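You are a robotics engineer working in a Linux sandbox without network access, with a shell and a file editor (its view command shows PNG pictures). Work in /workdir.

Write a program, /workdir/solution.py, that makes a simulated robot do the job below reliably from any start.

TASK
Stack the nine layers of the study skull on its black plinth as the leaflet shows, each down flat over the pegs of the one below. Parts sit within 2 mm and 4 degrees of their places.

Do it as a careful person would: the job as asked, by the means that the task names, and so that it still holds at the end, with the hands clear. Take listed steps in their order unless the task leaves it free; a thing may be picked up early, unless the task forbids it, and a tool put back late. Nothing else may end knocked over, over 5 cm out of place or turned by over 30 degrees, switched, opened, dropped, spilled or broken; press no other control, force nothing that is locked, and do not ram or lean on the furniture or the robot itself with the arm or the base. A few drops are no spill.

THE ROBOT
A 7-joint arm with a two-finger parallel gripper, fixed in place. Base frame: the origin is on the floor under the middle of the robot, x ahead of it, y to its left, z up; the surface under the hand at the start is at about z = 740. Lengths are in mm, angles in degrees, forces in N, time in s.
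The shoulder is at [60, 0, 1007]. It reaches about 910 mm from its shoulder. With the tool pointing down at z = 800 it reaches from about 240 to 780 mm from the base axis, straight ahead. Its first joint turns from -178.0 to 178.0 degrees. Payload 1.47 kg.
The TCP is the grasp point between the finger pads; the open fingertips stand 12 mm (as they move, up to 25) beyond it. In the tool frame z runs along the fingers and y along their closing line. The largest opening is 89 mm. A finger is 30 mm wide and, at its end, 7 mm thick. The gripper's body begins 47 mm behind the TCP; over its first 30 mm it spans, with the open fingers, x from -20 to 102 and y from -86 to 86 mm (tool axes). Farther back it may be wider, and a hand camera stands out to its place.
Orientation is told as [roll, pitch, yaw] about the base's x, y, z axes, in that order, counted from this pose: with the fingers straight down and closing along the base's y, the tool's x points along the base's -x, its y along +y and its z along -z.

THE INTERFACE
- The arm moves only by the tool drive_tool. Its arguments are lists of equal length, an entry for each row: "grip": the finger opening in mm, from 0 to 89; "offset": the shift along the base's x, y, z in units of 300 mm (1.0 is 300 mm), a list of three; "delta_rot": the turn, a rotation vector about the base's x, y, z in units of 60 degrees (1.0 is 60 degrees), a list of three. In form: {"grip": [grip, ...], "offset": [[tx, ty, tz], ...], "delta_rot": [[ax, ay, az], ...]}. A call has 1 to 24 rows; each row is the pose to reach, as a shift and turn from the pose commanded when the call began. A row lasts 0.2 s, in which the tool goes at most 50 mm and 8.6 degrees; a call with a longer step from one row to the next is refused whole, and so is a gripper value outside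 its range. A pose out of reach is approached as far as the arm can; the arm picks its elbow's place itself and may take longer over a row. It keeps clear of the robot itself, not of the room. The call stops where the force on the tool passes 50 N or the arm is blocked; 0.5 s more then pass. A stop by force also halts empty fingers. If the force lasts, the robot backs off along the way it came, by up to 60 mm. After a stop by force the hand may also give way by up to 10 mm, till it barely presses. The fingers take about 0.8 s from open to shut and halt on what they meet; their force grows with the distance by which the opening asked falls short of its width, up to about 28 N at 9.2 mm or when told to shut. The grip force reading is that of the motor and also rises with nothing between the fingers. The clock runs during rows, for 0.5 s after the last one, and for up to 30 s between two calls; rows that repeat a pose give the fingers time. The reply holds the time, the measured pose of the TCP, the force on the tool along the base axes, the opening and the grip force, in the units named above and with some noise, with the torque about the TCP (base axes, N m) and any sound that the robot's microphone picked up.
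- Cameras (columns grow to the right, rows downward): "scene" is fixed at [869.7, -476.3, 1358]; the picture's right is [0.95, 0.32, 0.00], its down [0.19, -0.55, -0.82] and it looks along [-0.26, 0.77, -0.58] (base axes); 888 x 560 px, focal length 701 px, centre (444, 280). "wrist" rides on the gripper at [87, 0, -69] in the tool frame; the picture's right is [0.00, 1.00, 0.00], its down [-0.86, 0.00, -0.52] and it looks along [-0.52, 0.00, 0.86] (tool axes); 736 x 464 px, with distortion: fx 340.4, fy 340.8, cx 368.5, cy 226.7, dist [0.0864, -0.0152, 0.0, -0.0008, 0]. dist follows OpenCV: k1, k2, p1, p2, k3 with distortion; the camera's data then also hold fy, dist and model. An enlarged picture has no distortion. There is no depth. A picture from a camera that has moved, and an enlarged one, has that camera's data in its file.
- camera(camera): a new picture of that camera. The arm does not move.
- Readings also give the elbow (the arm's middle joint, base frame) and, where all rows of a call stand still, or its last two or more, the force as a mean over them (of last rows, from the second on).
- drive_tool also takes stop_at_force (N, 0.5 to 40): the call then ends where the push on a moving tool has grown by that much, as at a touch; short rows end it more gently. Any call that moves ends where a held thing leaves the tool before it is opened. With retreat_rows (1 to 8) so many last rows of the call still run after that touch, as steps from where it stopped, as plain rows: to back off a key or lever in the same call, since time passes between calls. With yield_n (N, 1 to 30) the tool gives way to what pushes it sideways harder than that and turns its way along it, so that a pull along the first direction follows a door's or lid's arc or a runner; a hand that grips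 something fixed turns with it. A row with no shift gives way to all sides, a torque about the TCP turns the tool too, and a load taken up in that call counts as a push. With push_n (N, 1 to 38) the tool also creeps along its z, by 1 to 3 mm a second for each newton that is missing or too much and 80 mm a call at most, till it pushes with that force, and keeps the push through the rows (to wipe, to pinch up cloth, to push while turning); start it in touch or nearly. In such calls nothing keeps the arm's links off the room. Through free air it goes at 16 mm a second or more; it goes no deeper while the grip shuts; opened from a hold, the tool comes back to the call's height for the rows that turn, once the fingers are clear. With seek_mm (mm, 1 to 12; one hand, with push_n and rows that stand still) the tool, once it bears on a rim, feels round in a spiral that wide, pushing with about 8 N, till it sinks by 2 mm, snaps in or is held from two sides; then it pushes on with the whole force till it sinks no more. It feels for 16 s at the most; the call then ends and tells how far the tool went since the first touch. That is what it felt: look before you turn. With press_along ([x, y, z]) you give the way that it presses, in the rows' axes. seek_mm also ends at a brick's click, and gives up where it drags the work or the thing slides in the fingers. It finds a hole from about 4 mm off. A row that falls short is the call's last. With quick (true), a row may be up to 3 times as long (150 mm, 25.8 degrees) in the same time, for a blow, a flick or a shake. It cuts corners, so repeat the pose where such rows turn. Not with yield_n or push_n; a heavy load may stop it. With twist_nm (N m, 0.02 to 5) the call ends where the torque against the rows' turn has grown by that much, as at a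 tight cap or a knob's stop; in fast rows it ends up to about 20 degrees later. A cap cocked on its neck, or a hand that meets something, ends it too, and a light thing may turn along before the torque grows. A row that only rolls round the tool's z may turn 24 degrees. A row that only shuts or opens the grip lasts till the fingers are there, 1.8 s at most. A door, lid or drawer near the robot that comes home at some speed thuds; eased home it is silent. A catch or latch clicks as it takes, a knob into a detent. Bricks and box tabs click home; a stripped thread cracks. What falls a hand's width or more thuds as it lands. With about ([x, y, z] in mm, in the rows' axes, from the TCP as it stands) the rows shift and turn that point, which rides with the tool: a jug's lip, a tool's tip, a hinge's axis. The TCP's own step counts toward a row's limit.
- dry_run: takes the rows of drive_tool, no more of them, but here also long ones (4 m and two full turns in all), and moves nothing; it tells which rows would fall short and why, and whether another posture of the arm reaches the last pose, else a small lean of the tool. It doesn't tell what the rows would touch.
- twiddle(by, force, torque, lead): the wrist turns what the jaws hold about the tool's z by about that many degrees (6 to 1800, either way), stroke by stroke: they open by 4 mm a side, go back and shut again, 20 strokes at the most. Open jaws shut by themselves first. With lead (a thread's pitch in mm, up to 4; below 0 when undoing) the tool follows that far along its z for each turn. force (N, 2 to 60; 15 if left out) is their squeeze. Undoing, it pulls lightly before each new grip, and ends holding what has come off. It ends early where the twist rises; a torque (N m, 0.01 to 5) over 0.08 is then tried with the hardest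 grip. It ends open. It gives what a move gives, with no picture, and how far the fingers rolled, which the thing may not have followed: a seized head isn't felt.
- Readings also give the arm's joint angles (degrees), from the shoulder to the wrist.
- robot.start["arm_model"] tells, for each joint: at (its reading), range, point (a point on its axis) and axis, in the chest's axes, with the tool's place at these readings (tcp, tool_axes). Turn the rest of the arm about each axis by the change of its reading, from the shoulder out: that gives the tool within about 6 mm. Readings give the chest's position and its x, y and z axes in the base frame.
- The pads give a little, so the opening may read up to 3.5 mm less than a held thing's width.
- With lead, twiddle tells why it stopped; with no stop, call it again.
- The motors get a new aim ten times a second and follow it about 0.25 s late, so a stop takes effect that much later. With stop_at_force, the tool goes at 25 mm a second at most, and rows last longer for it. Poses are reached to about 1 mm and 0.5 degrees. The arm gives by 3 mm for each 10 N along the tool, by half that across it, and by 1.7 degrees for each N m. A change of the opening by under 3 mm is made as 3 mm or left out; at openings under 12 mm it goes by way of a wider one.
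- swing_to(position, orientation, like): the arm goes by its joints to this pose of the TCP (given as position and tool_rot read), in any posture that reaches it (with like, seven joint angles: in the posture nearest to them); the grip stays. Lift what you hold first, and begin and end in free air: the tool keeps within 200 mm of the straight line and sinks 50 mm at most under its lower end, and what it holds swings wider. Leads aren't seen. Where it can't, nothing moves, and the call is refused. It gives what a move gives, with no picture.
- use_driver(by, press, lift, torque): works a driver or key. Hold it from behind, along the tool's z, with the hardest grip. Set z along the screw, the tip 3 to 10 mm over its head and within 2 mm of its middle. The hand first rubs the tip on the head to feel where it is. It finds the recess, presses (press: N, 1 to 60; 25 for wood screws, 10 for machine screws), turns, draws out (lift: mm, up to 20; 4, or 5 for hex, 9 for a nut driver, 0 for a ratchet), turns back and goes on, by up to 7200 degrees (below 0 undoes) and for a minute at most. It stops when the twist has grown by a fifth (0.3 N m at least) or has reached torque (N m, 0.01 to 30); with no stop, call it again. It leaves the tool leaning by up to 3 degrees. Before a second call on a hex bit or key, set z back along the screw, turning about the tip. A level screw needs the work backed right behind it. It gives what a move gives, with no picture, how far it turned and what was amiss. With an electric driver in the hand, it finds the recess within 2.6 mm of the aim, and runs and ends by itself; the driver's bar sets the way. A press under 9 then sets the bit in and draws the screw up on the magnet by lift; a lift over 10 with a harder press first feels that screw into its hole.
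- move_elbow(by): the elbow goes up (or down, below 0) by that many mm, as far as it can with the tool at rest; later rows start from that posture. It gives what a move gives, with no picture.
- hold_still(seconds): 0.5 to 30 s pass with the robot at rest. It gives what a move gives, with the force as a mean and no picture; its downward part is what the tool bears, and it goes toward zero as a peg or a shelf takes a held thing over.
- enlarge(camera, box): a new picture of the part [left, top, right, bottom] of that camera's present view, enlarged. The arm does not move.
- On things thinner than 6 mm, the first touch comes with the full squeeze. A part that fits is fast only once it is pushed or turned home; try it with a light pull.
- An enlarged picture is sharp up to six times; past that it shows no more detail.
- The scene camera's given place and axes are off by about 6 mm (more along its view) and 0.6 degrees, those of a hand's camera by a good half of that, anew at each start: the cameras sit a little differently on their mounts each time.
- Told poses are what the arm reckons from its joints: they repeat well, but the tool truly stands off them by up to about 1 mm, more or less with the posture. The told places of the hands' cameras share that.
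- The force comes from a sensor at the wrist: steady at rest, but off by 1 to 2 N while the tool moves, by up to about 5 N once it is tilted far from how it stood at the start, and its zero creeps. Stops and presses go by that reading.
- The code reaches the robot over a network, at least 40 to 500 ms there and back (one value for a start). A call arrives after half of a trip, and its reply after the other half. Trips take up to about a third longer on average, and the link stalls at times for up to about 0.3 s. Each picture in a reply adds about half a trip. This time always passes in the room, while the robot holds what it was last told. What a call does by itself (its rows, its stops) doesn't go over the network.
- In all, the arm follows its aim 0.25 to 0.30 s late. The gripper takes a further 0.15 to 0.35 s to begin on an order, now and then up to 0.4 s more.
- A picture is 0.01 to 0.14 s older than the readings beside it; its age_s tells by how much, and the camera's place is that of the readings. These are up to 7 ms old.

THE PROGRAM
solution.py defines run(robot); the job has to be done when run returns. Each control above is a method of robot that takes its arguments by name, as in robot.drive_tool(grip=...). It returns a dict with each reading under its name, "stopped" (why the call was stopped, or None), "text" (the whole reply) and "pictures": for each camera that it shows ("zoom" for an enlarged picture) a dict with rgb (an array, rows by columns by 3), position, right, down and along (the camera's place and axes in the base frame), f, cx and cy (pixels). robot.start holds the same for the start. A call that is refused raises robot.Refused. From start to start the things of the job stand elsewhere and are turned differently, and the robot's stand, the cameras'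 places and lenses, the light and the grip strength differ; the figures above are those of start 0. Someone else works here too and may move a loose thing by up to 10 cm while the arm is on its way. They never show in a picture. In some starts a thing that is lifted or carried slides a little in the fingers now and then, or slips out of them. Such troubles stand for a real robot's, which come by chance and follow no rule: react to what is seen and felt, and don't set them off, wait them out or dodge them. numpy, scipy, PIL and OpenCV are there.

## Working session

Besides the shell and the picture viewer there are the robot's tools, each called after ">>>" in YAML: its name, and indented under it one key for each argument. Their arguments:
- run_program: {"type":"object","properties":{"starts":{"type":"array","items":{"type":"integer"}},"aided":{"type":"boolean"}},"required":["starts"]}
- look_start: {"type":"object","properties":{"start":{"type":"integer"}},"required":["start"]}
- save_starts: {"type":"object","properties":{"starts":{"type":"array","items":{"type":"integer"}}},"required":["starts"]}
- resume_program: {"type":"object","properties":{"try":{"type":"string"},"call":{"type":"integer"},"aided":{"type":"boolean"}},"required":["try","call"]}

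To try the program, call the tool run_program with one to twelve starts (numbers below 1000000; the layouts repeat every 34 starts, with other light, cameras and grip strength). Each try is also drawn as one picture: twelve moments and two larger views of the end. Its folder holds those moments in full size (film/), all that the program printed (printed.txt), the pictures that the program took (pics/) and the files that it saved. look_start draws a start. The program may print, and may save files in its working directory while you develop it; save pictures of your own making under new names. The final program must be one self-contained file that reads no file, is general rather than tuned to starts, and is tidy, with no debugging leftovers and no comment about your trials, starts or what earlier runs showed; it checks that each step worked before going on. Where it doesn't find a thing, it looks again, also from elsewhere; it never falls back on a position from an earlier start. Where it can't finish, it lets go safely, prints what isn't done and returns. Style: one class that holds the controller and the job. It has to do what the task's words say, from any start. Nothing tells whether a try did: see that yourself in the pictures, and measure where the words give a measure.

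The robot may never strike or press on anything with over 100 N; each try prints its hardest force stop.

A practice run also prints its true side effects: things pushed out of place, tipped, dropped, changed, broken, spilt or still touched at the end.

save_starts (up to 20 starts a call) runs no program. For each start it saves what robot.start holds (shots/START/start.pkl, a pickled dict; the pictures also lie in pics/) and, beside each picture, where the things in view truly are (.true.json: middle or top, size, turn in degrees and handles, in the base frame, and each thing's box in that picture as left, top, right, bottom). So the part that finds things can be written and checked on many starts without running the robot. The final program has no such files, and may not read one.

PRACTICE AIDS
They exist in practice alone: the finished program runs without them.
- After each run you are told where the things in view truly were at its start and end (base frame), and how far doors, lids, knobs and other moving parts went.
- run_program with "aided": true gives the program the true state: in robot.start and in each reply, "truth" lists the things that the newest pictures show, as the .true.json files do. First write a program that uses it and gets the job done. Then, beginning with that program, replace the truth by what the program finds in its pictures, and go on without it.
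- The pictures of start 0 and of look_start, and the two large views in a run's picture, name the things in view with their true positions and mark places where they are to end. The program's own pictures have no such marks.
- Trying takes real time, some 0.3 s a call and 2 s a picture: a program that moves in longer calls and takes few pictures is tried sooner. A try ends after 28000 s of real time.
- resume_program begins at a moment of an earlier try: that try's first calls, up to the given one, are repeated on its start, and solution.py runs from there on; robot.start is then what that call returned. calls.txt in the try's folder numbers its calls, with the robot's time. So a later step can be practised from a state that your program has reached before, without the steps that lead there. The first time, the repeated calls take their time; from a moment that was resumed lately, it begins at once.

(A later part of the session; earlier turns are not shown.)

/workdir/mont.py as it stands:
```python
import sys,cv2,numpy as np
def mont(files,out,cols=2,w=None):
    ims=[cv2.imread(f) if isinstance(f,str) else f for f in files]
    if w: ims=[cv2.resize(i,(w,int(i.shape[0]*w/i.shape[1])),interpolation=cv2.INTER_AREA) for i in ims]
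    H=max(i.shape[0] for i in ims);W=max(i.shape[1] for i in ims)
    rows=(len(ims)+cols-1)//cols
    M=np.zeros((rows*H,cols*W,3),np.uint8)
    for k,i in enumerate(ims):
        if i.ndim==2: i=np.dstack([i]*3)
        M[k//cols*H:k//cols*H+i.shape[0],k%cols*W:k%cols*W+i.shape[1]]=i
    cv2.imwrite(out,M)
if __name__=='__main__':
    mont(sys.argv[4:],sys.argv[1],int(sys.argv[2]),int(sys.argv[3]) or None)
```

View /workdir/a.png

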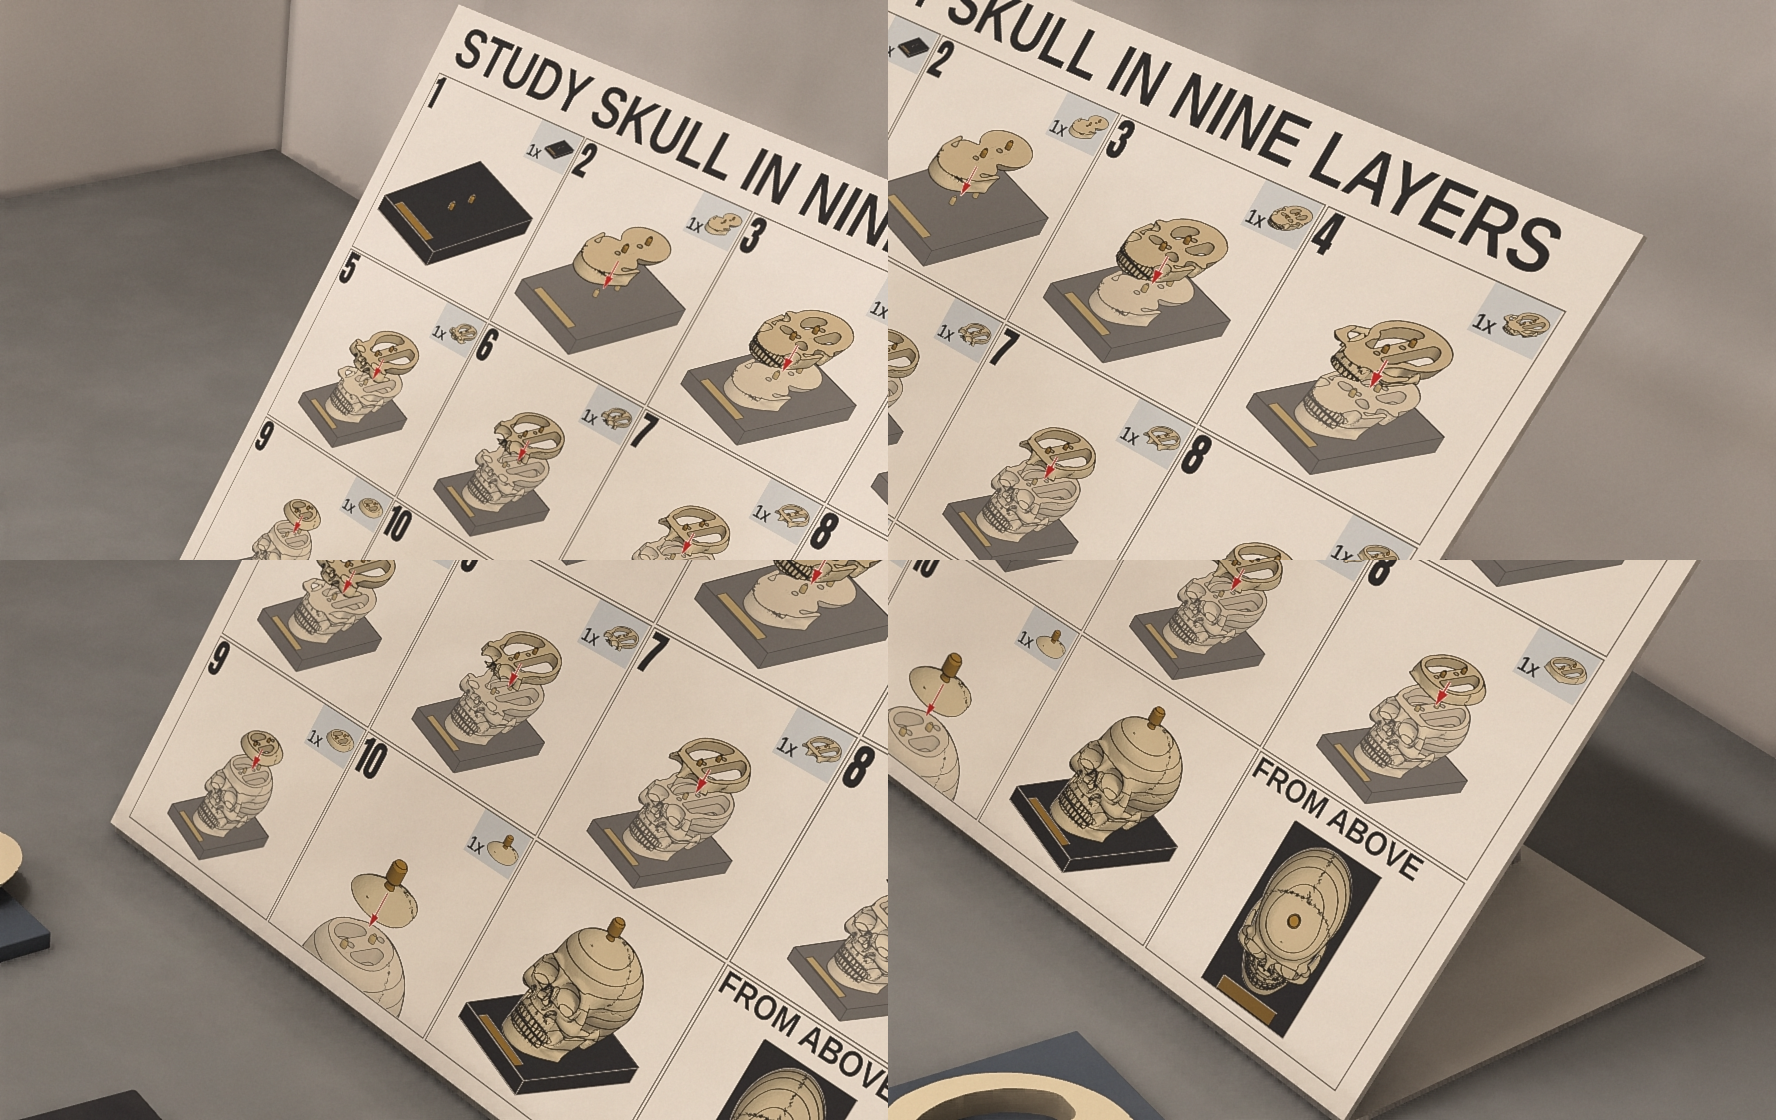

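View /workdir/b.png

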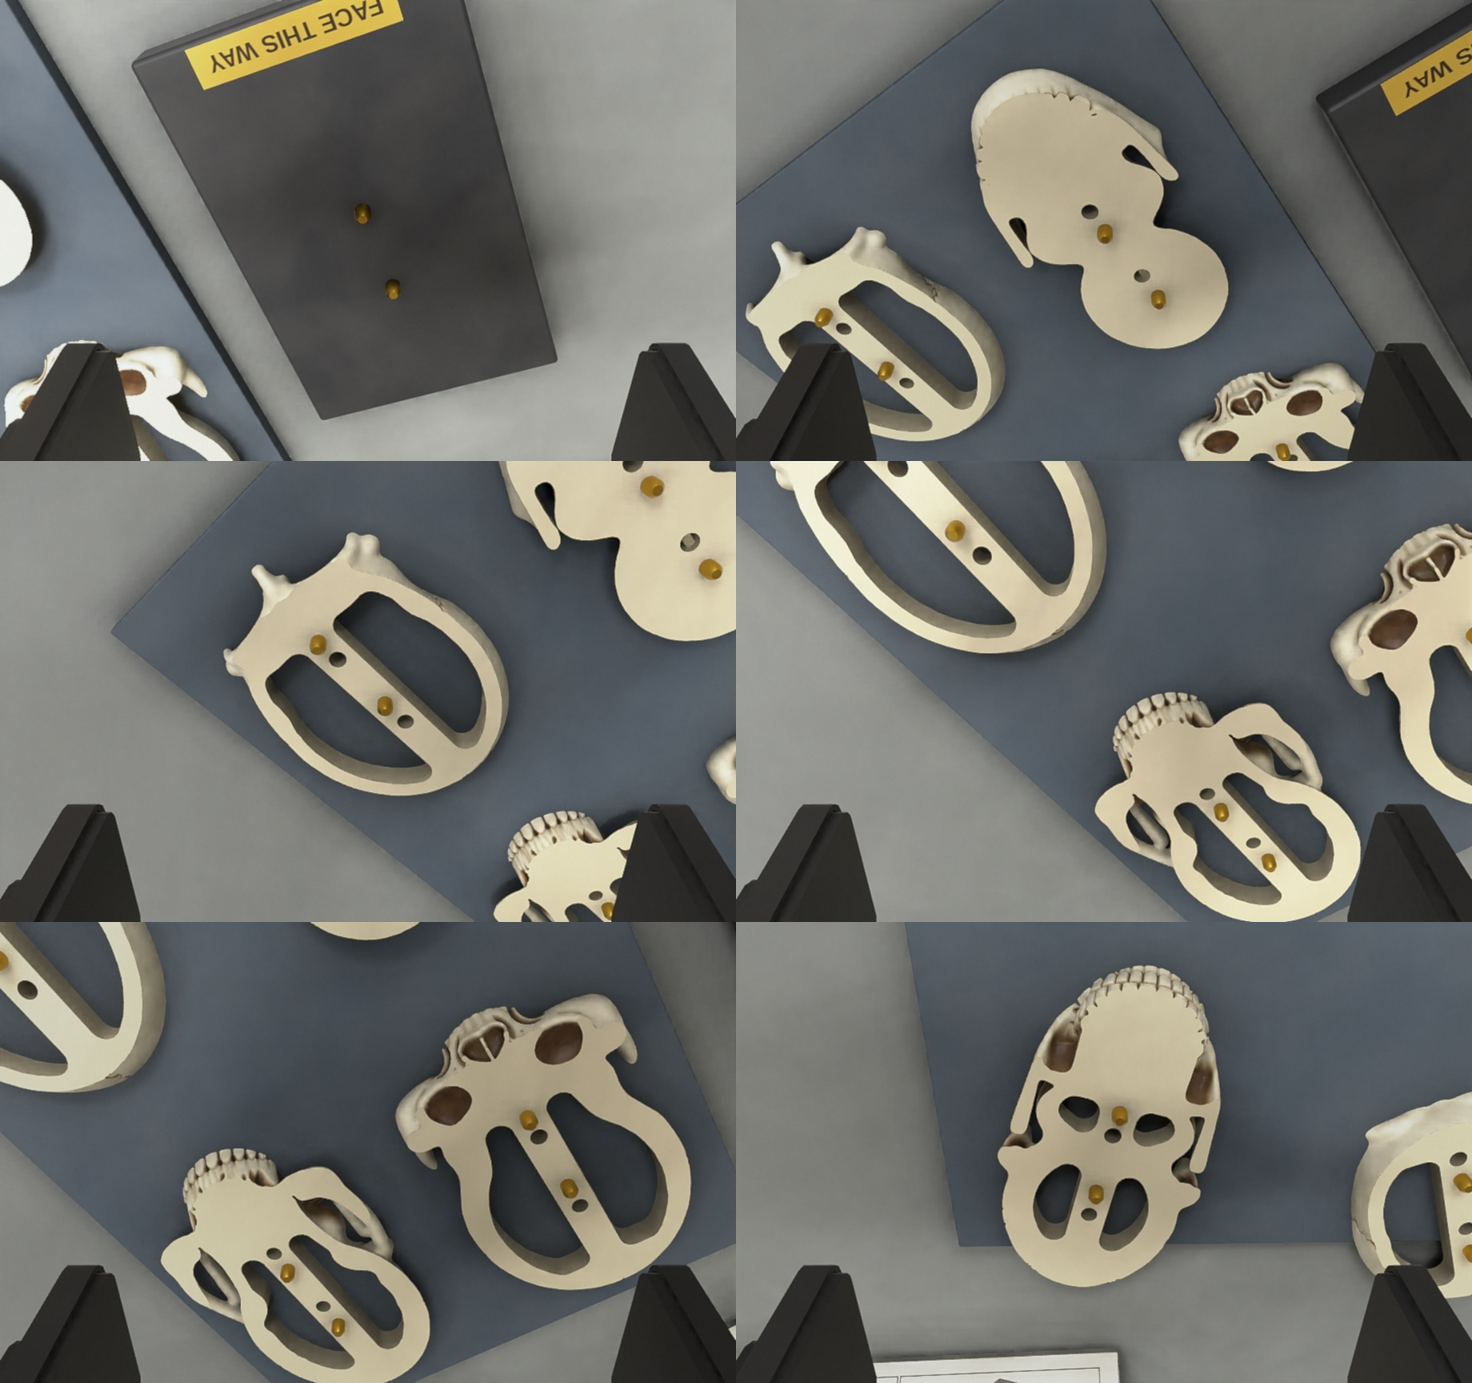

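View /workdir/c.png

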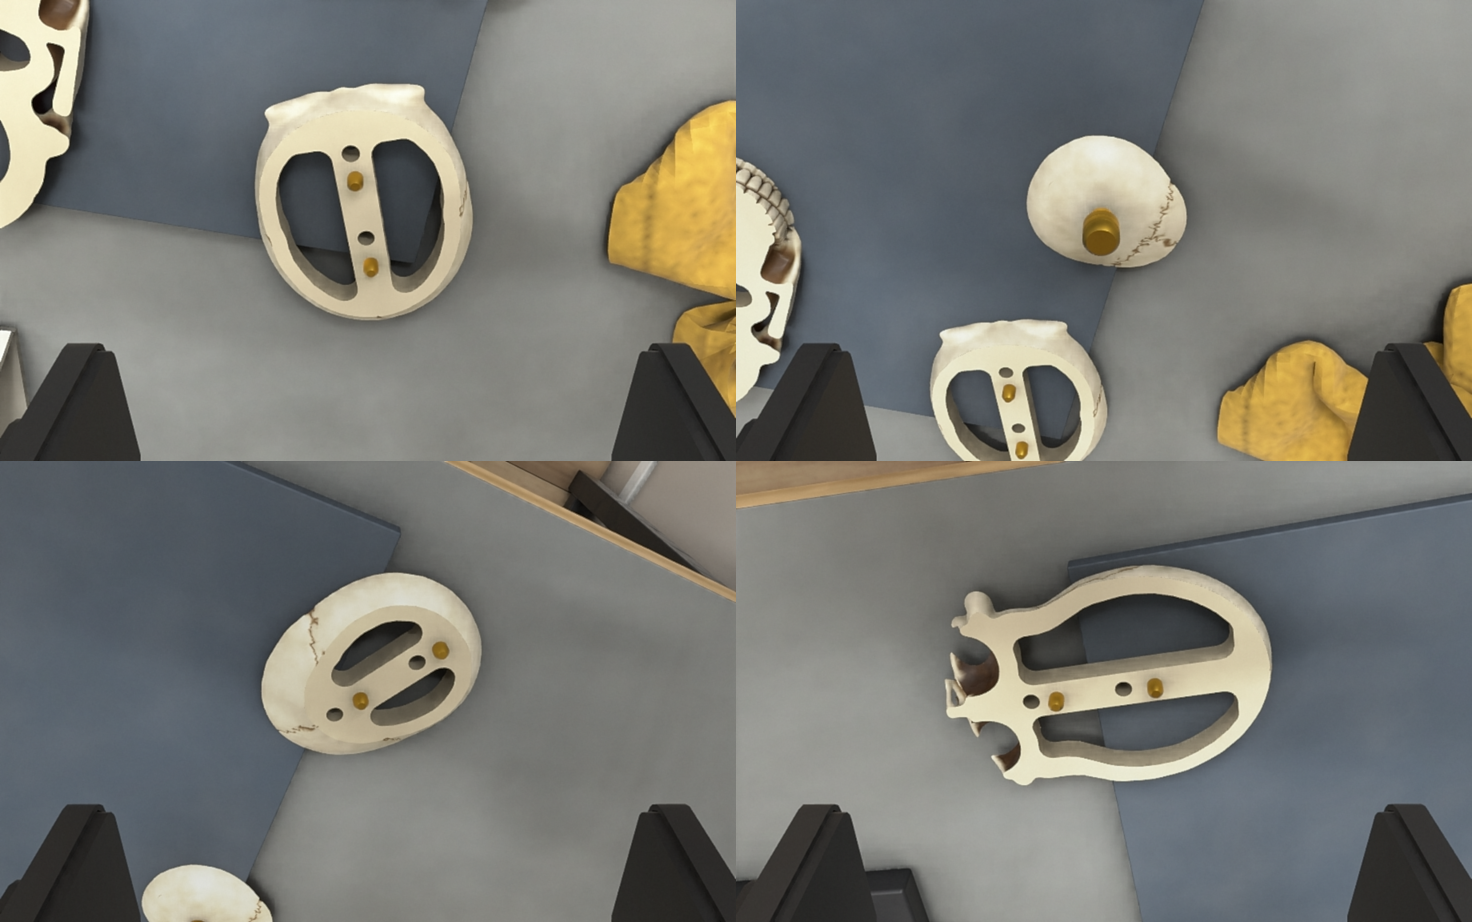

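```bash
cd /workdir; mkdir -p dev; cat > dev/base.py <<'E'
import numpy as np, cv2, pickle
from scipy.spatial.transform import Rotation as Rot
R0=np.diag([-1.,1,-1])
def RR(r): return Rot.from_euler('xyz',r['tool_rot'],degrees=True).as_matrix()@R0
def rz(a): return Rot.from_euler('z',a,degrees=True).as_matrix()
def ry(a): return Rot.from_euler('y',a,degrees=True).as_matrix()
def rx(a): return Rot.from_euler('x',a,degrees=True).as_matrix()
def rv(w): return cv2.Rodrigues(np.asarray(w,float))[0]
def lg(R): return Rot.from_matrix(R).as_rotvec()
CAM=np.array([87.,0,-69]); AL=np.array([-.5167,0,.8561])
class J:
    def __init__(s,robot,start=None):
        s.robot=robot; s.r=robot.start; s.g=89; s.log=[]; s.m=(start or robot.start)['arm_model']
    def fk(s,q):
        m=s.m; R=np.eye(3); t=np.array([0,0,1007.]); P=[];A=[]
        for i in range(7):
            a=np.array(m['axis'][i]);a=a/np.linalg.norm(a);p=np.array(m['point'][i])
            P.append(R@p+t);A.append(R@a)
            Ri=rv(a*np.radians(q[i]-m['at'][i]))
            t=t+R@(p-Ri@p);R=R@Ri
        return R@np.array(m['tcp'])+t,R@np.array(m['tool_axes']).T,np.array(P),np.array(A)
    def ik(s,p,R):
        az=np.degrees(np.arctan2(p[1],p[0]-60))
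        x=R[:,0]; q7=(az-np.degrees(np.arctan2(x[1],x[0]))+180)%360-180
        q=np.array([az,10,0,100,0,70,np.clip(q7,-165,165)],float)
        lim=np.array(s.m['range'])+[8,-8]
        for it in range(80):
            t,Rq,P,A=s.fk(q)
            e=np.r_[p-t,300*lg(R@Rq.T)]
            Jm=np.vstack([np.cross(A,t-P).T,300*A.T])*np.pi/180
            Ji=Jm.T@np.linalg.inv(Jm@Jm.T+0.01*np.eye(6))
            z=np.zeros(7); z[2]=-0.3*q[2]; z[6]=-3*np.sign(q[6])*max(0,abs(q[6])-160)
            dq=Ji@e+(np.eye(7)-Ji@Jm)@z*(it<70)
            dq*=min(1,15/np.abs(dq).max()+1e-9)
            q=np.clip(q+dq,lim[:,0],lim[:,1])
        return q,np.linalg.norm(e)
    def show(s,tag=''):
        r=s.r; print(tag,r['clock'],r['position'],r['tool_rot'],r['force'],r['wrist_torque'],r['gripper_width'],r['finger_force'],r['joint angles'],r['stopped'],[l for l in r['text'].split('\n') if l.split(':')[0] not in ('clock','position','tool_rot','force','wrist_torque','gripper_width','finger_force','joint angles','elbow','chest position','chest axes',"joints allow a turn about the tool's z of")])
    def swing(s,p,R):
        q,e=s.ik(p,R)
        if e>1: print('no ik',p,e); return False
        try:
            s.r=s.robot.swing_to(position=list(map(float,p)),orientation=Rot.from_matrix(R@R0.T).as_euler('xyz',degrees=True).tolist(),like=q.tolist())
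        except s.robot.Refused as x:
            print('refused',x); return False
        print('want',p.round(1),q.round(1)); s.show('swing'); return True
    def move(s,p,R,step=40,**kw):
        while True:
            p0=np.array(s.r['position']);Ra=RR(s.r)
            d=np.array(p)-p0; w=Rot.from_matrix(R@Ra.T).as_rotvec(degrees=True)
            n=int(max(np.linalg.norm(d)/step,np.linalg.norm(w)/8))+1
            m=min(n,24)
            f=np.arange(1,m+1)/n
            s.r=s.robot.drive_tool(grip=[s.g]*m,offset=(f[:,None]*d/300).tolist(),delta_rot=(f[:,None]*w/60).tolist(),**kw)
            s.show('move')
            if m==n or s.r['stopped']: break
    def grip(s,g):
        s.g=g; s.r=s.robot.drive_tool(grip=[g],offset=[[0,0,0]],delta_rot=[[0,0,0]]); s.show('grip')
    def still(s,t=0.5):
        s.r=s.robot.hold_still(seconds=t); s.show('still')
    def snap(s,tag,box=None,cam='wrist'):
        r=s.robot.enlarge(camera=cam,box=[int(b) for b in box]) if box is not None else s.robot.camera(camera=cam)
        p=list(r['pictures'].values())[0]
        s.log.append(dict(tag=tag,pic=p,r={k:v for k,v in s.r.items() if k not in('pictures',)},truth=r.get('truth')))
        return p
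    def save(s): pickle.dump(s.log,open('log.pkl','wb'))
E
cat > dev/collect.py <<'E'
def run(robot):
    j=J(robot)
    T={t['name']:t for t in robot.start['truth']}
    names=['upper teeth layer','brow layer','chin layer','cheek layer','skull plinth','eye layer','lower teeth layer','forehead layer','crown layer','dome layer']
    for n in names:
        c=np.array(T[n]['centre']); c[2]=766 if 'plinth' not in n else 755
        az=np.degrees(np.arctan2(c[1],c[0]-60))
        yaw=T[n]['yaw']
        views=[]
        # straight down with the long axis along the picture's width
        for a in sorted([yaw,yaw+180],key=lambda a:abs((a-az+180)%360-180))[:1]:
            views.append(('top',rz(a)@ry(-31.1)@rz(180)@R0,175))
        for a in (-150,-80,0,80,150):
            views.append(('obl%d'%a,rz(az+a)@rz(180)@R0,175))
        for tag,R,d in views:
            if 'plinth' in n: d+=40
            p=c-R@AL*d-R@CAM
            if p[0]+(R@CAM)[0]>735 and -420<p[1]<30: continue
            if tag in('top','obl-150') :
                j.move(np.array(j.r['position'])*[1,1,0]+[0,0,880],RR(j.r))
                if not j.swing(np.r_[p[:2],880],R): continue
                j.move(p,R)
            elif not j.swing(p,R): continue
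            j.still()
            k=1.0 if 'crown' not in n else 0.55
            w,h=[(170*k,107*k),(190*k,140*k)][tag!='top']
            if 'plinth' in n: w,h=220,170
            j.snap((n,tag),[368-w,227-h,368+w,227+h])
            if tag=='top':
                for bx in ([-w,-h,10,8],[-10,-h,w,8],[-w,-8,10,h],[-10,-8,w,h]):
                    j.snap((n,'tile'),np.array(bx)+[368,227,368,227])
            else:
                j.snap((n,'mid'+tag),[368-64,227-40,368+64,227+40])
    j.save()
E
cat dev/base.py dev/collect.py > solution.py; python3 - <<'E'
import json
for t in json.load(open('/workdir/shots/3/pics/000_scene.true.json'))['things']: print(t)
E
```

```text
{'name': 'skull plinth', 'centre': [539.0, -184.0, 751.0], 'size': [110.0, 176.0, 23.0], 'yaw': -10.0, 'tilt': 0, 'foot_top_z': [740.0, 763.0], 'box': [364, 231, 494, 329]}
{'name': 'chin layer', 'centre': [394.0, -365.0, 757.0], 'size': [74.0, 134.0, 18.0], 'yaw': -89.0, 'tilt': 0, 'foot_top_z': [748.0, 766.0], 'box': [535, 231, 610, 283]}
{'name': 'lower teeth layer', 'centre': [566.0, -9.0, 757.0], 'size': [81.0, 140.0, 18.0], 'yaw': -92.0, 'tilt': 0, 'foot_top_z': [748.0, 766.0], 'box': [296, 301, 373, 368]}
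{'name': 'upper teeth layer', 'centre': [569.0, -479.0, 757.0], 'size': [91.0, 142.0, 18.0], 'yaw': -89.0, 'tilt': 0, 'foot_top_z': [748.0, 766.0], 'box': [492, 152, 562, 198]}
{'name': 'cheek layer', 'centre': [570.0, -361.0, 757.0], 'size': [91.0, 135.0, 18.0], 'yaw': -89.0, 'tilt': 0, 'foot_top_z': [748.0, 766.0], 'box': [450, 184, 523, 238]}
{'name': 'eye layer', 'centre': [373.0, -18.0, 757.0], 'size': [89.0, 129.0, 18.0], 'yaw': 29.0, 'tilt': 0, 'foot_top_z': [748.0, 766.0], 'box': [402, 365, 476, 452]}
{'name': 'brow layer', 'centre': [436.0, -503.0, 757.0], 'size': [89.0, 125.0, 18.0], 'yaw': -4.0, 'tilt': 0, 'foot_top_z': [748.0, 766.0], 'box': [564, 179, 628, 226]}
{'name': 'forehead layer', 'centre': [655.0, 107.0, 757.0], 'size': [85.0, 106.0, 18.0], 'yaw': -68.0, 'tilt': 0, 'foot_top_z': [748.0, 766.0], 'box': [198, 326, 274, 378]}
{'name': 'dome layer', 'centre': [439.0, 135.0, 756.0], 'size': [75.0, 90.0, 16.0], 'yaw': -1.0, 'tilt': 0, 'foot_top_z': [748.0, 764.0], 'box': [286, 426, 354, 489]}
{'name': 'crown layer', 'centre': [529.0, 102.0, 762.0], 'size': [52.0, 58.0, 29.0], 'yaw': -128.0, 'tilt': 0, 'foot_top_z': [748.0, 777.0], 'box': [272, 378, 316, 421]}
{'name': 'layer board', 'centre': [484.0, -422.0, 744.0], 'size': [238.0, 350.0, 8.0], 'yaw': -89.0, 'tilt': 0, 'foot_top_z': [740.0, 748.0], 'box': [424, 142, 672, 311]}
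{'name': 'skull leaflet', 'centre': [839.0, -211.0, 873.0], 'size': [420.0, 193.0, 265.0], 'yaw': -81.0, 'tilt': 0, 'foot_top_z': [740.0, 1005.0], 'box': [157, 0, 424, 285]}
{'name': 'skull board', 'centre': [483.0, 53.0, 744.0], 'size': [238.0, 350.0, 8.0], 'yaw': -92.0, 'tilt': 0, 'foot_top_z': [740.0, 748.0], 'box': [197, 282, 497, 552]}
```

>>> run_program:
  starts: [3]
  aided: true

```text
start 3: the program ran to its end; ended at 282 s after 302 calls; force stops 0; side effects: none; picture: runs/005_start3/film.png
truly, at the start (base frame, mm): skull plinth middle [539.0, -184.0, 751.0], turned -10.0 degrees; chin layer middle [394.0, -365.0, 757.0], turned -89.0 degrees; lower teeth layer middle [566.0, -9.0, 757.0], turned -92.0 degrees; upper teeth layer middle [569.0, -479.0, 757.0], turned -89.0 degrees; cheek layer middle [570.0, -361.0, 757.0], turned -89.0 degrees; eye layer middle [373.0, -18.0, 757.0], turned 29.0 degrees; brow layer middle [436.0, -503.0, 757.0], turned -4.0 degrees; forehead layer middle [655.0, 107.0, 757.0], turned -68.0 degrees; dome layer middle [439.0, 135.0, 756.0], turned -1.0 degrees; crown layer middle [529.0, 102.0, 762.0], turned -128.0 degrees; layer board middle [484.0, -422.0, 744.0], turned -89.0 degrees; skull leaflet middle [839.0, -211.0, 873.0], turned -81.0 degrees; skull board middle [483.0, 53.0, 744.0], turned -92.0 degrees
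truly, at the end (base frame, mm): skull plinth middle [539.0, -184.0, 751.0], turned -10.0 degrees; chin layer middle [394.0, -365.0, 757.0], turned -89.0 degrees; lower teeth layer middle [566.0, -9.0, 757.0], turned -92.0 degrees; eye layer middle [373.0, -18.0, 757.0], turned 29.0 degrees; forehead layer middle [655.0, 107.0, 757.0], turned -68.0 degrees; dome layer middle [439.0, 135.0, 756.0], turned -1.0 degrees; crown layer middle [529.0, 102.0, 762.0], turned -128.0 degrees; skull board middle [483.0, 53.0, 744.0], turned -92.0 degrees; yellow t-shirt middle [582.0, 384.0, 775.0], its own corners (two of the hem, then the upper outer ends) [[557.0, 444.0, 741.0], [604.0, 393.0, 741.0], [570.0, 281.0, 742.0], [542.0, 360.0, 741.0]], the middle of its top edge [561.0, 369.0, 817.0], 17% lying open
5.5, 837.0] [-0.1, 31.3, 178.9] [-0.4, 0.1, 0.5] [-0.01, 0.0, -0.03] 88.9 0.1 [-2.7, -14.6, 18.4, 162.9, -77.6, 4.4, 93.8] None ['mean force: [-0.28, 0.14, 0.54]']
move 263.4 [399.8, 135.1, 879.6] [-0.1, 31.2, 178.9] [-0.4, 0.0, 0.5] [0.0, 0.0, -0.02] 88.9 0.1 [16.7, -25.3, 3.8, 167.0, -46.3, 12.9, 64.8] None []
want [436.8 132.4 880. ] [ 19.3  -6.3  -0.  139.3  -0.   47.  149.8]
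swing 265.9 [437.0, 132.5, 879.7] [0.1, -0.1, 49.7] [-0.3, -0.1, 0.2] [0.02, -0.06, -0.01] 88.9 0.0 [16.0, -6.2, 3.3, 139.3, 0.6, 46.9, 149.1] None []
move 266.9 [436.3, 132.2, 846.8] [0.1, -0.1, 49.6] [-0.1, -0.2, 0.4] [0.03, -0.02, -0.01] 88.9 0.0 [15.8, -2.4, 3.5, 141.5, 0.4, 40.9, 149.4] None []
still 267.9 [436.4, 132.2, 847.1] [0.1, -0.1, 49.6] [-0.3, -0.3, 0.4] [0.04, -0.04, -0.01] 88.9 0.1 [15.8, -2.4, 3.5, 141.5, 0.4, 40.9, 149.4] None ['mean force: [-0.17, -0.28, 0.29]']
want [440.7 132.  846.8] [ 19.1  -1.7   0.  140.7  -0.   41.   79.5]
swing 270.3 [440.6, 131.7, 847.2] [0.0, -0.1, 119.7] [-0.5, 0.1, 0.3] [-0.02, -0.07, -0.01] 88.9 0.0 [16.7, -1.7, 2.4, 140.7, 0.2, 41.1, 79.2] None []
still 271.4 [440.5, 131.7, 847.2] [0.0, 0.0, 119.6] [-0.5, 0.1, 0.3] [-0.02, -0.08, -0.01] 88.9 0.1 [16.7, -1.7, 2.4, 140.7, 0.2, 41.1, 79.3] None ['mean force: [-0.55, 0.04, 0.24]']
want [442.2 136.1 846.8] [ 19.6  -1.2   0.  140.1  -0.   41.1   0. ]
swing 274.0 [442.3, 136.1, 846.9] [0.1, 0.0, -160.2] [-0.6, -0.3, -0.1] [0.04, -0.1, -0.01] 88.9 0.1 [17.7, -1.3, 2.0, 140.2, -0.1, 41.0, -0.1] None []
still 275.0 [442.3, 136.0, 846.9] [0.1, 0.1, -160.3] [-0.7, -0.2, -0.1] [0.03, -0.1, -0.01] 88.9 0.1 [17.6, -1.3, 2.0, 140.2, -0.1, 41.0, 0.1] None ['mean force: [-0.62, -0.21, -0.14]']
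want [438.4 138.4 846.8] [ 20.1  -1.7   0.  140.7  -0.   41.  -79.5]
swing 277.6 [438.1, 138.4, 846.9] [0.2, 0.0, -80.4] [-0.3, -0.4, 0.2] [0.06, -0.04, -0.01] 88.9 0.0 [18.7, -1.9, 1.5, 141.0, 0.0, 40.6, -79.5] None []
still 278.8 [438.2, 138.4, 846.9] [0.3, 0.0, -80.5] [-0.2, -0.5, 0.1] [0.07, -0.03, -0.02] 88.9 0.0 [18.7, -1.9, 1.5, 141.0, 0.0, 40.6, -79.4] None ['mean force: [-0.24, -0.49, 0.11]']
want [435.6 135.6 846.8] [  19.8   -2.3   -0.   141.4   -0.    40.9 -149.8]
swing 281.2 [435.1, 135.6, 846.8] [0.1, -0.1, -10.4] [-0.4, -0.1, 0.1] [0.02, -0.06, -0.01] 88.9 0.0 [19.7, -2.5, 0.2, 141.7, 0.1, 40.7, -149.7] None []
still 282.3 [435.1, 135.7, 846.8] [0.1, -0.1, -10.5] [-0.3, -0.2, 0.2] [0.03, -0.05, -0.01] 88.9 0.0 [19.7, -2.5, 0.2, 141.7, 0.1, 40.6, -149.7] None ['mean force: [-0.33, -0.18, 0.17]']
```

```bash
cd /workdir; ls runs/005_start3; grep -E "refused|no ik|reach" runs/005_start3/printed.txt | cut -c1-300; python3 - <<'E'
import pickle,cv2
from mont import mont
L=pickle.load(open('runs/005_start3/log.pkl','rb'))
print(len(L),[l['tag'] for l in L if l['tag'][1] in('top',) or l['tag'][1].startswith('obl')])
mont([l['pic']['rgb'][...,::-1] for l in L if l['tag'][1]=='top'],'a.png',2)
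E
```

```text
calls.txt
film
film.png
log.pkl
pics
printed.txt
solution.py
no ik [339.05219739 -36.81757426 880.        ] 60.97034346183312
145 [('upper teeth layer', 'top'), ('upper teeth layer', 'obl-150'), ('upper teeth layer', 'obl-80'), ('upper teeth layer', 'obl0'), ('upper teeth layer', 'obl80'), ('upper teeth layer', 'obl150'), ('brow layer', 'top'), ('brow layer', 'obl-150'), ('brow layer', 'obl-80'), ('brow layer', 'obl0'), ('brow layer', 'obl80'), ('brow layer', 'obl150'), ('chin layer', 'top'), ('chin layer', 'obl-150'), ('chin layer', 'obl-80'), ('chin layer', 'obl0'), ('chin layer', 'obl80'), ('chin layer', 'obl150'), ('cheek layer', 'top'), ('cheek layer', 'obl-150'), ('cheek layer', 'obl-80'), ('cheek layer', 'obl0'), ('cheek layer', 'obl80'), ('cheek layer', 'obl150'), ('skull plinth', 'top'), ('skull plinth', 'obl-150'), ('skull plinth', 'obl-80'), ('skull plinth', 'obl0'), ('skull plinth', 'obl80'), ('skull plinth', 'obl150'), ('eye layer', 'obl-150'), ('eye layer', 'obl-80'), ('eye layer', 'obl0'), ('eye layer', 'obl80'), ('eye layer', 'obl150'), ('lower teeth layer', 'top'), ('lower teeth layer', 'obl-150'), ('lower teeth layer', 'obl-80'), ('lower teeth layer', 'obl0'), ('lower teeth layer', 'obl80'), ('lower teeth layer', 'obl150'), ('forehead layer', 'top'), ('forehead layer', 'obl-150'), ('forehead layer', 'obl-80'), ('forehead layer', 'obl0'), ('forehead layer', 'obl80'), ('forehead layer', 'obl150'), ('crown layer', 'top'), ('crown layer', 'obl-150'), ('crown layer', 'obl-80'), ('crown layer', 'obl0'), ('crown layer', 'obl80'), ('crown layer', 'obl150'), ('dome layer', 'top'), ('dome layer', 'obl-150'), ('dome layer', 'obl-80'), ('dome layer', 'obl0'), ('dome layer', 'obl80'), ('dome layer', 'obl150')]
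```

View /workdir/a.png

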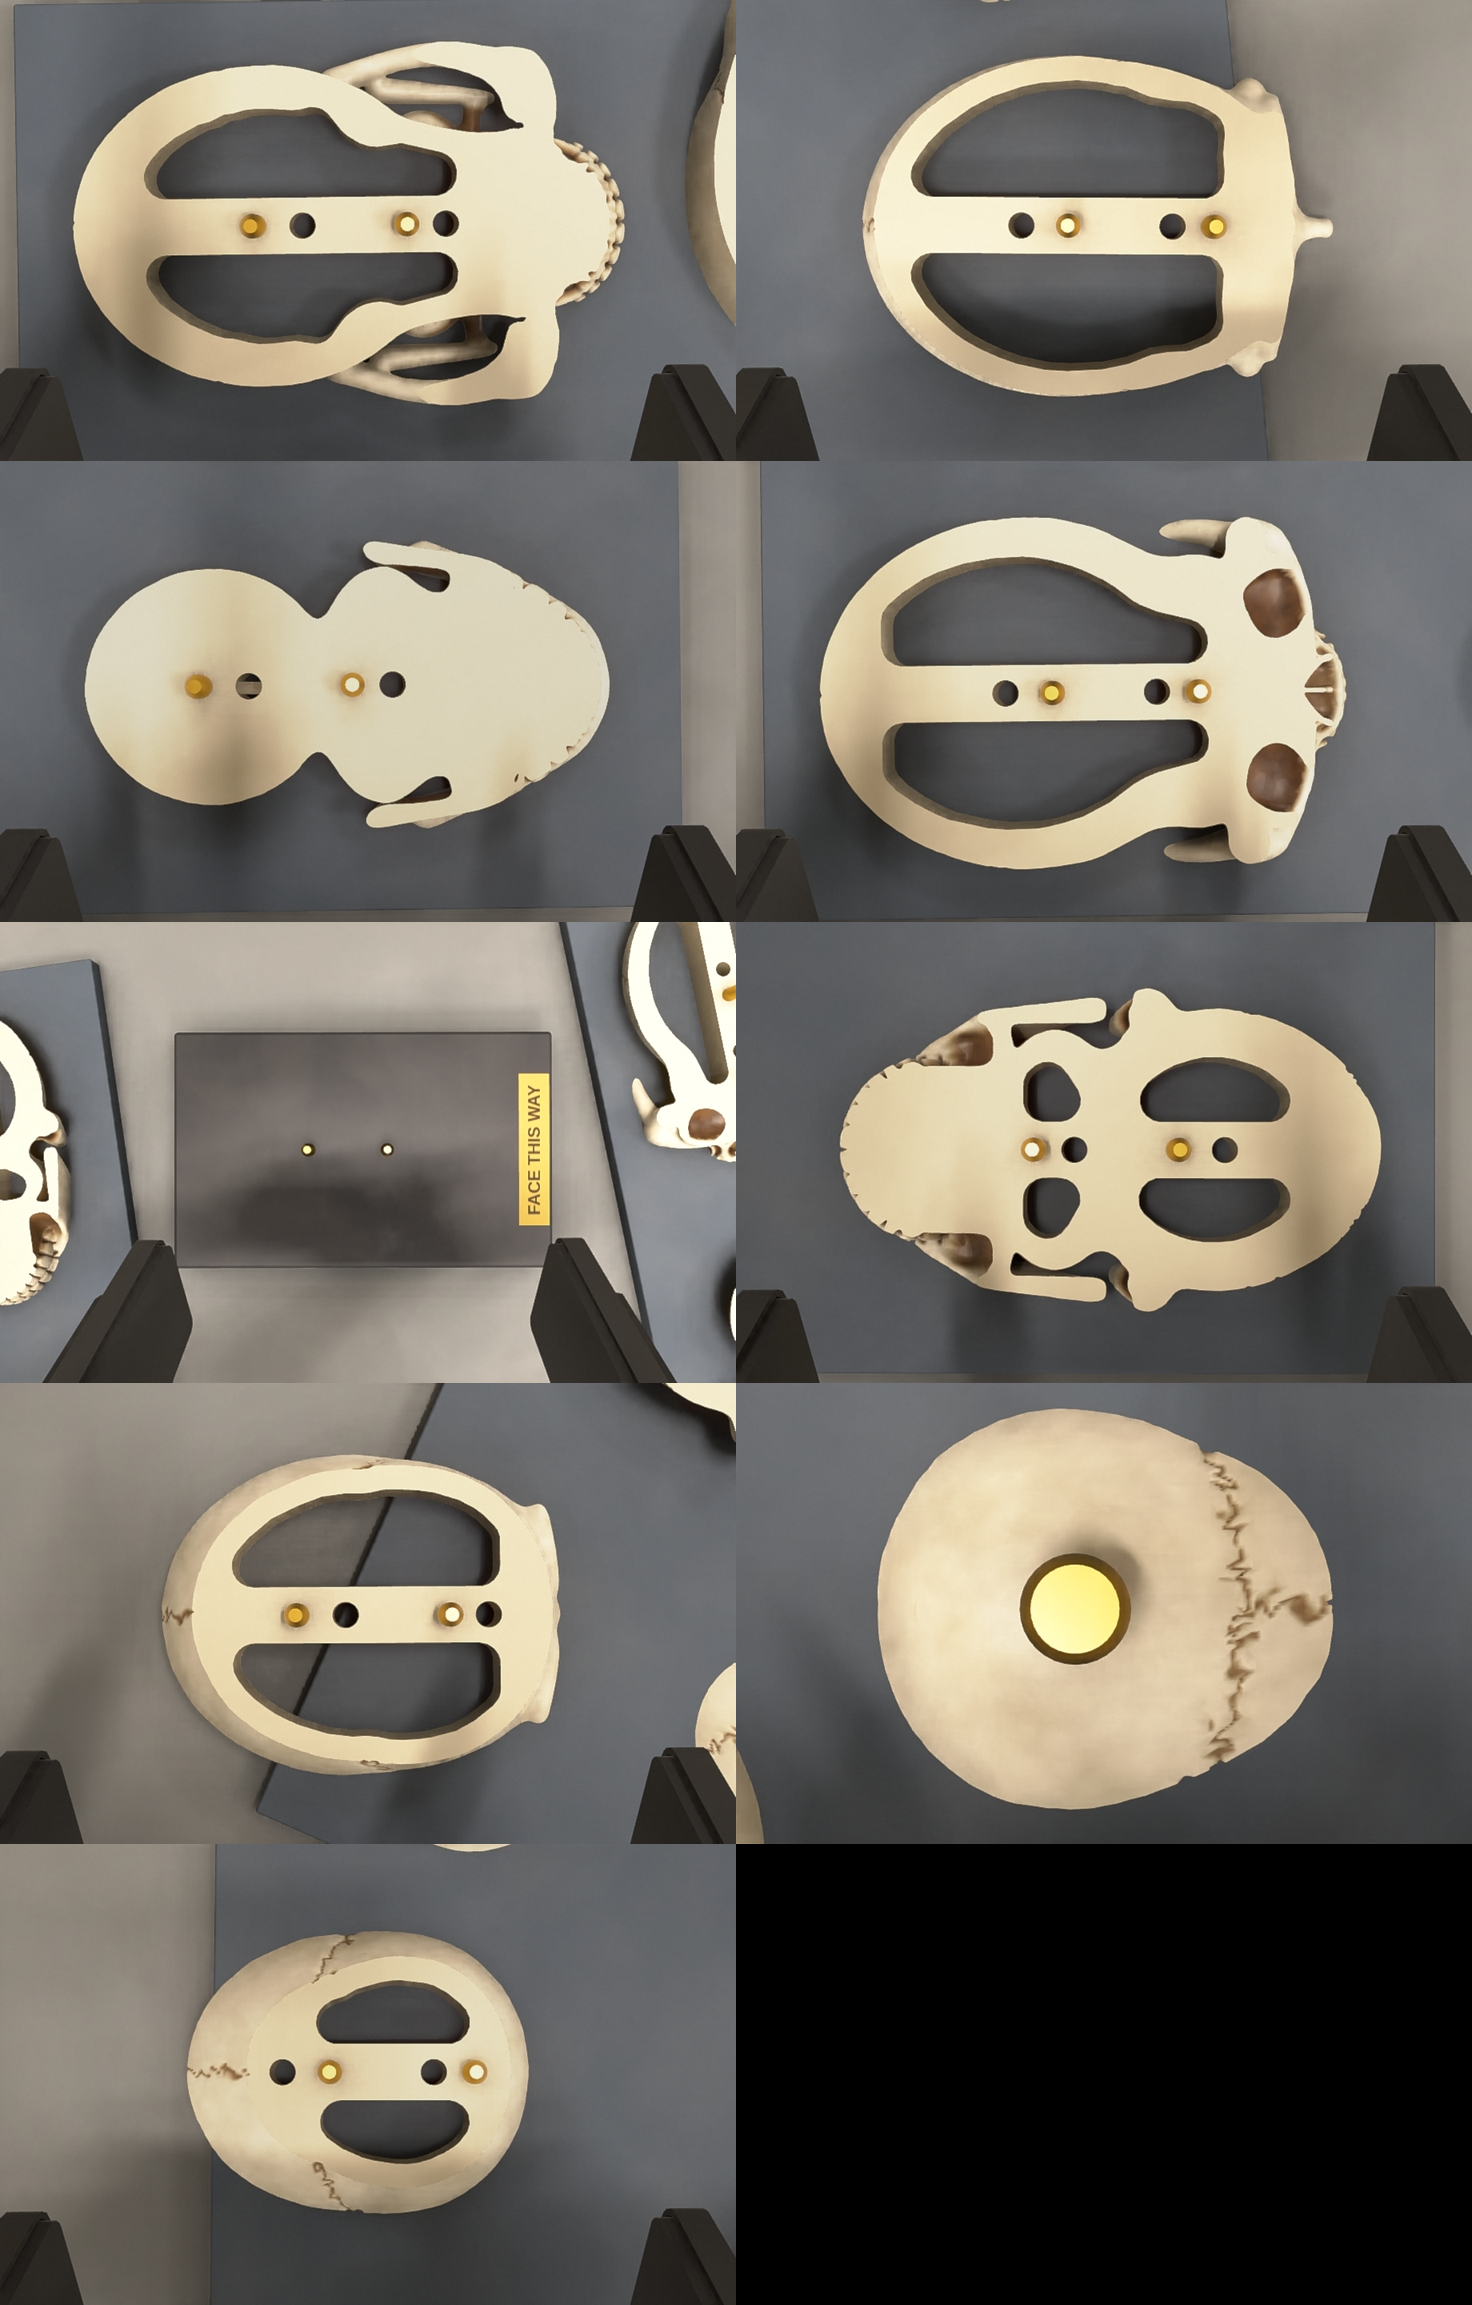

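```bash
cd /workdir; python3 - <<'E'
import pickle,cv2
from mont import mont
L=pickle.load(open('runs/005_start3/log.pkl','rb'))
mont([l['pic']['rgb'][...,::-1] for l in L if l['tag'][1] in('midobl0',) and l['tag'][0].split()[0] in('skull','dome','crown','lower')],'b.png',2)
E
```

```text
(no output)
```

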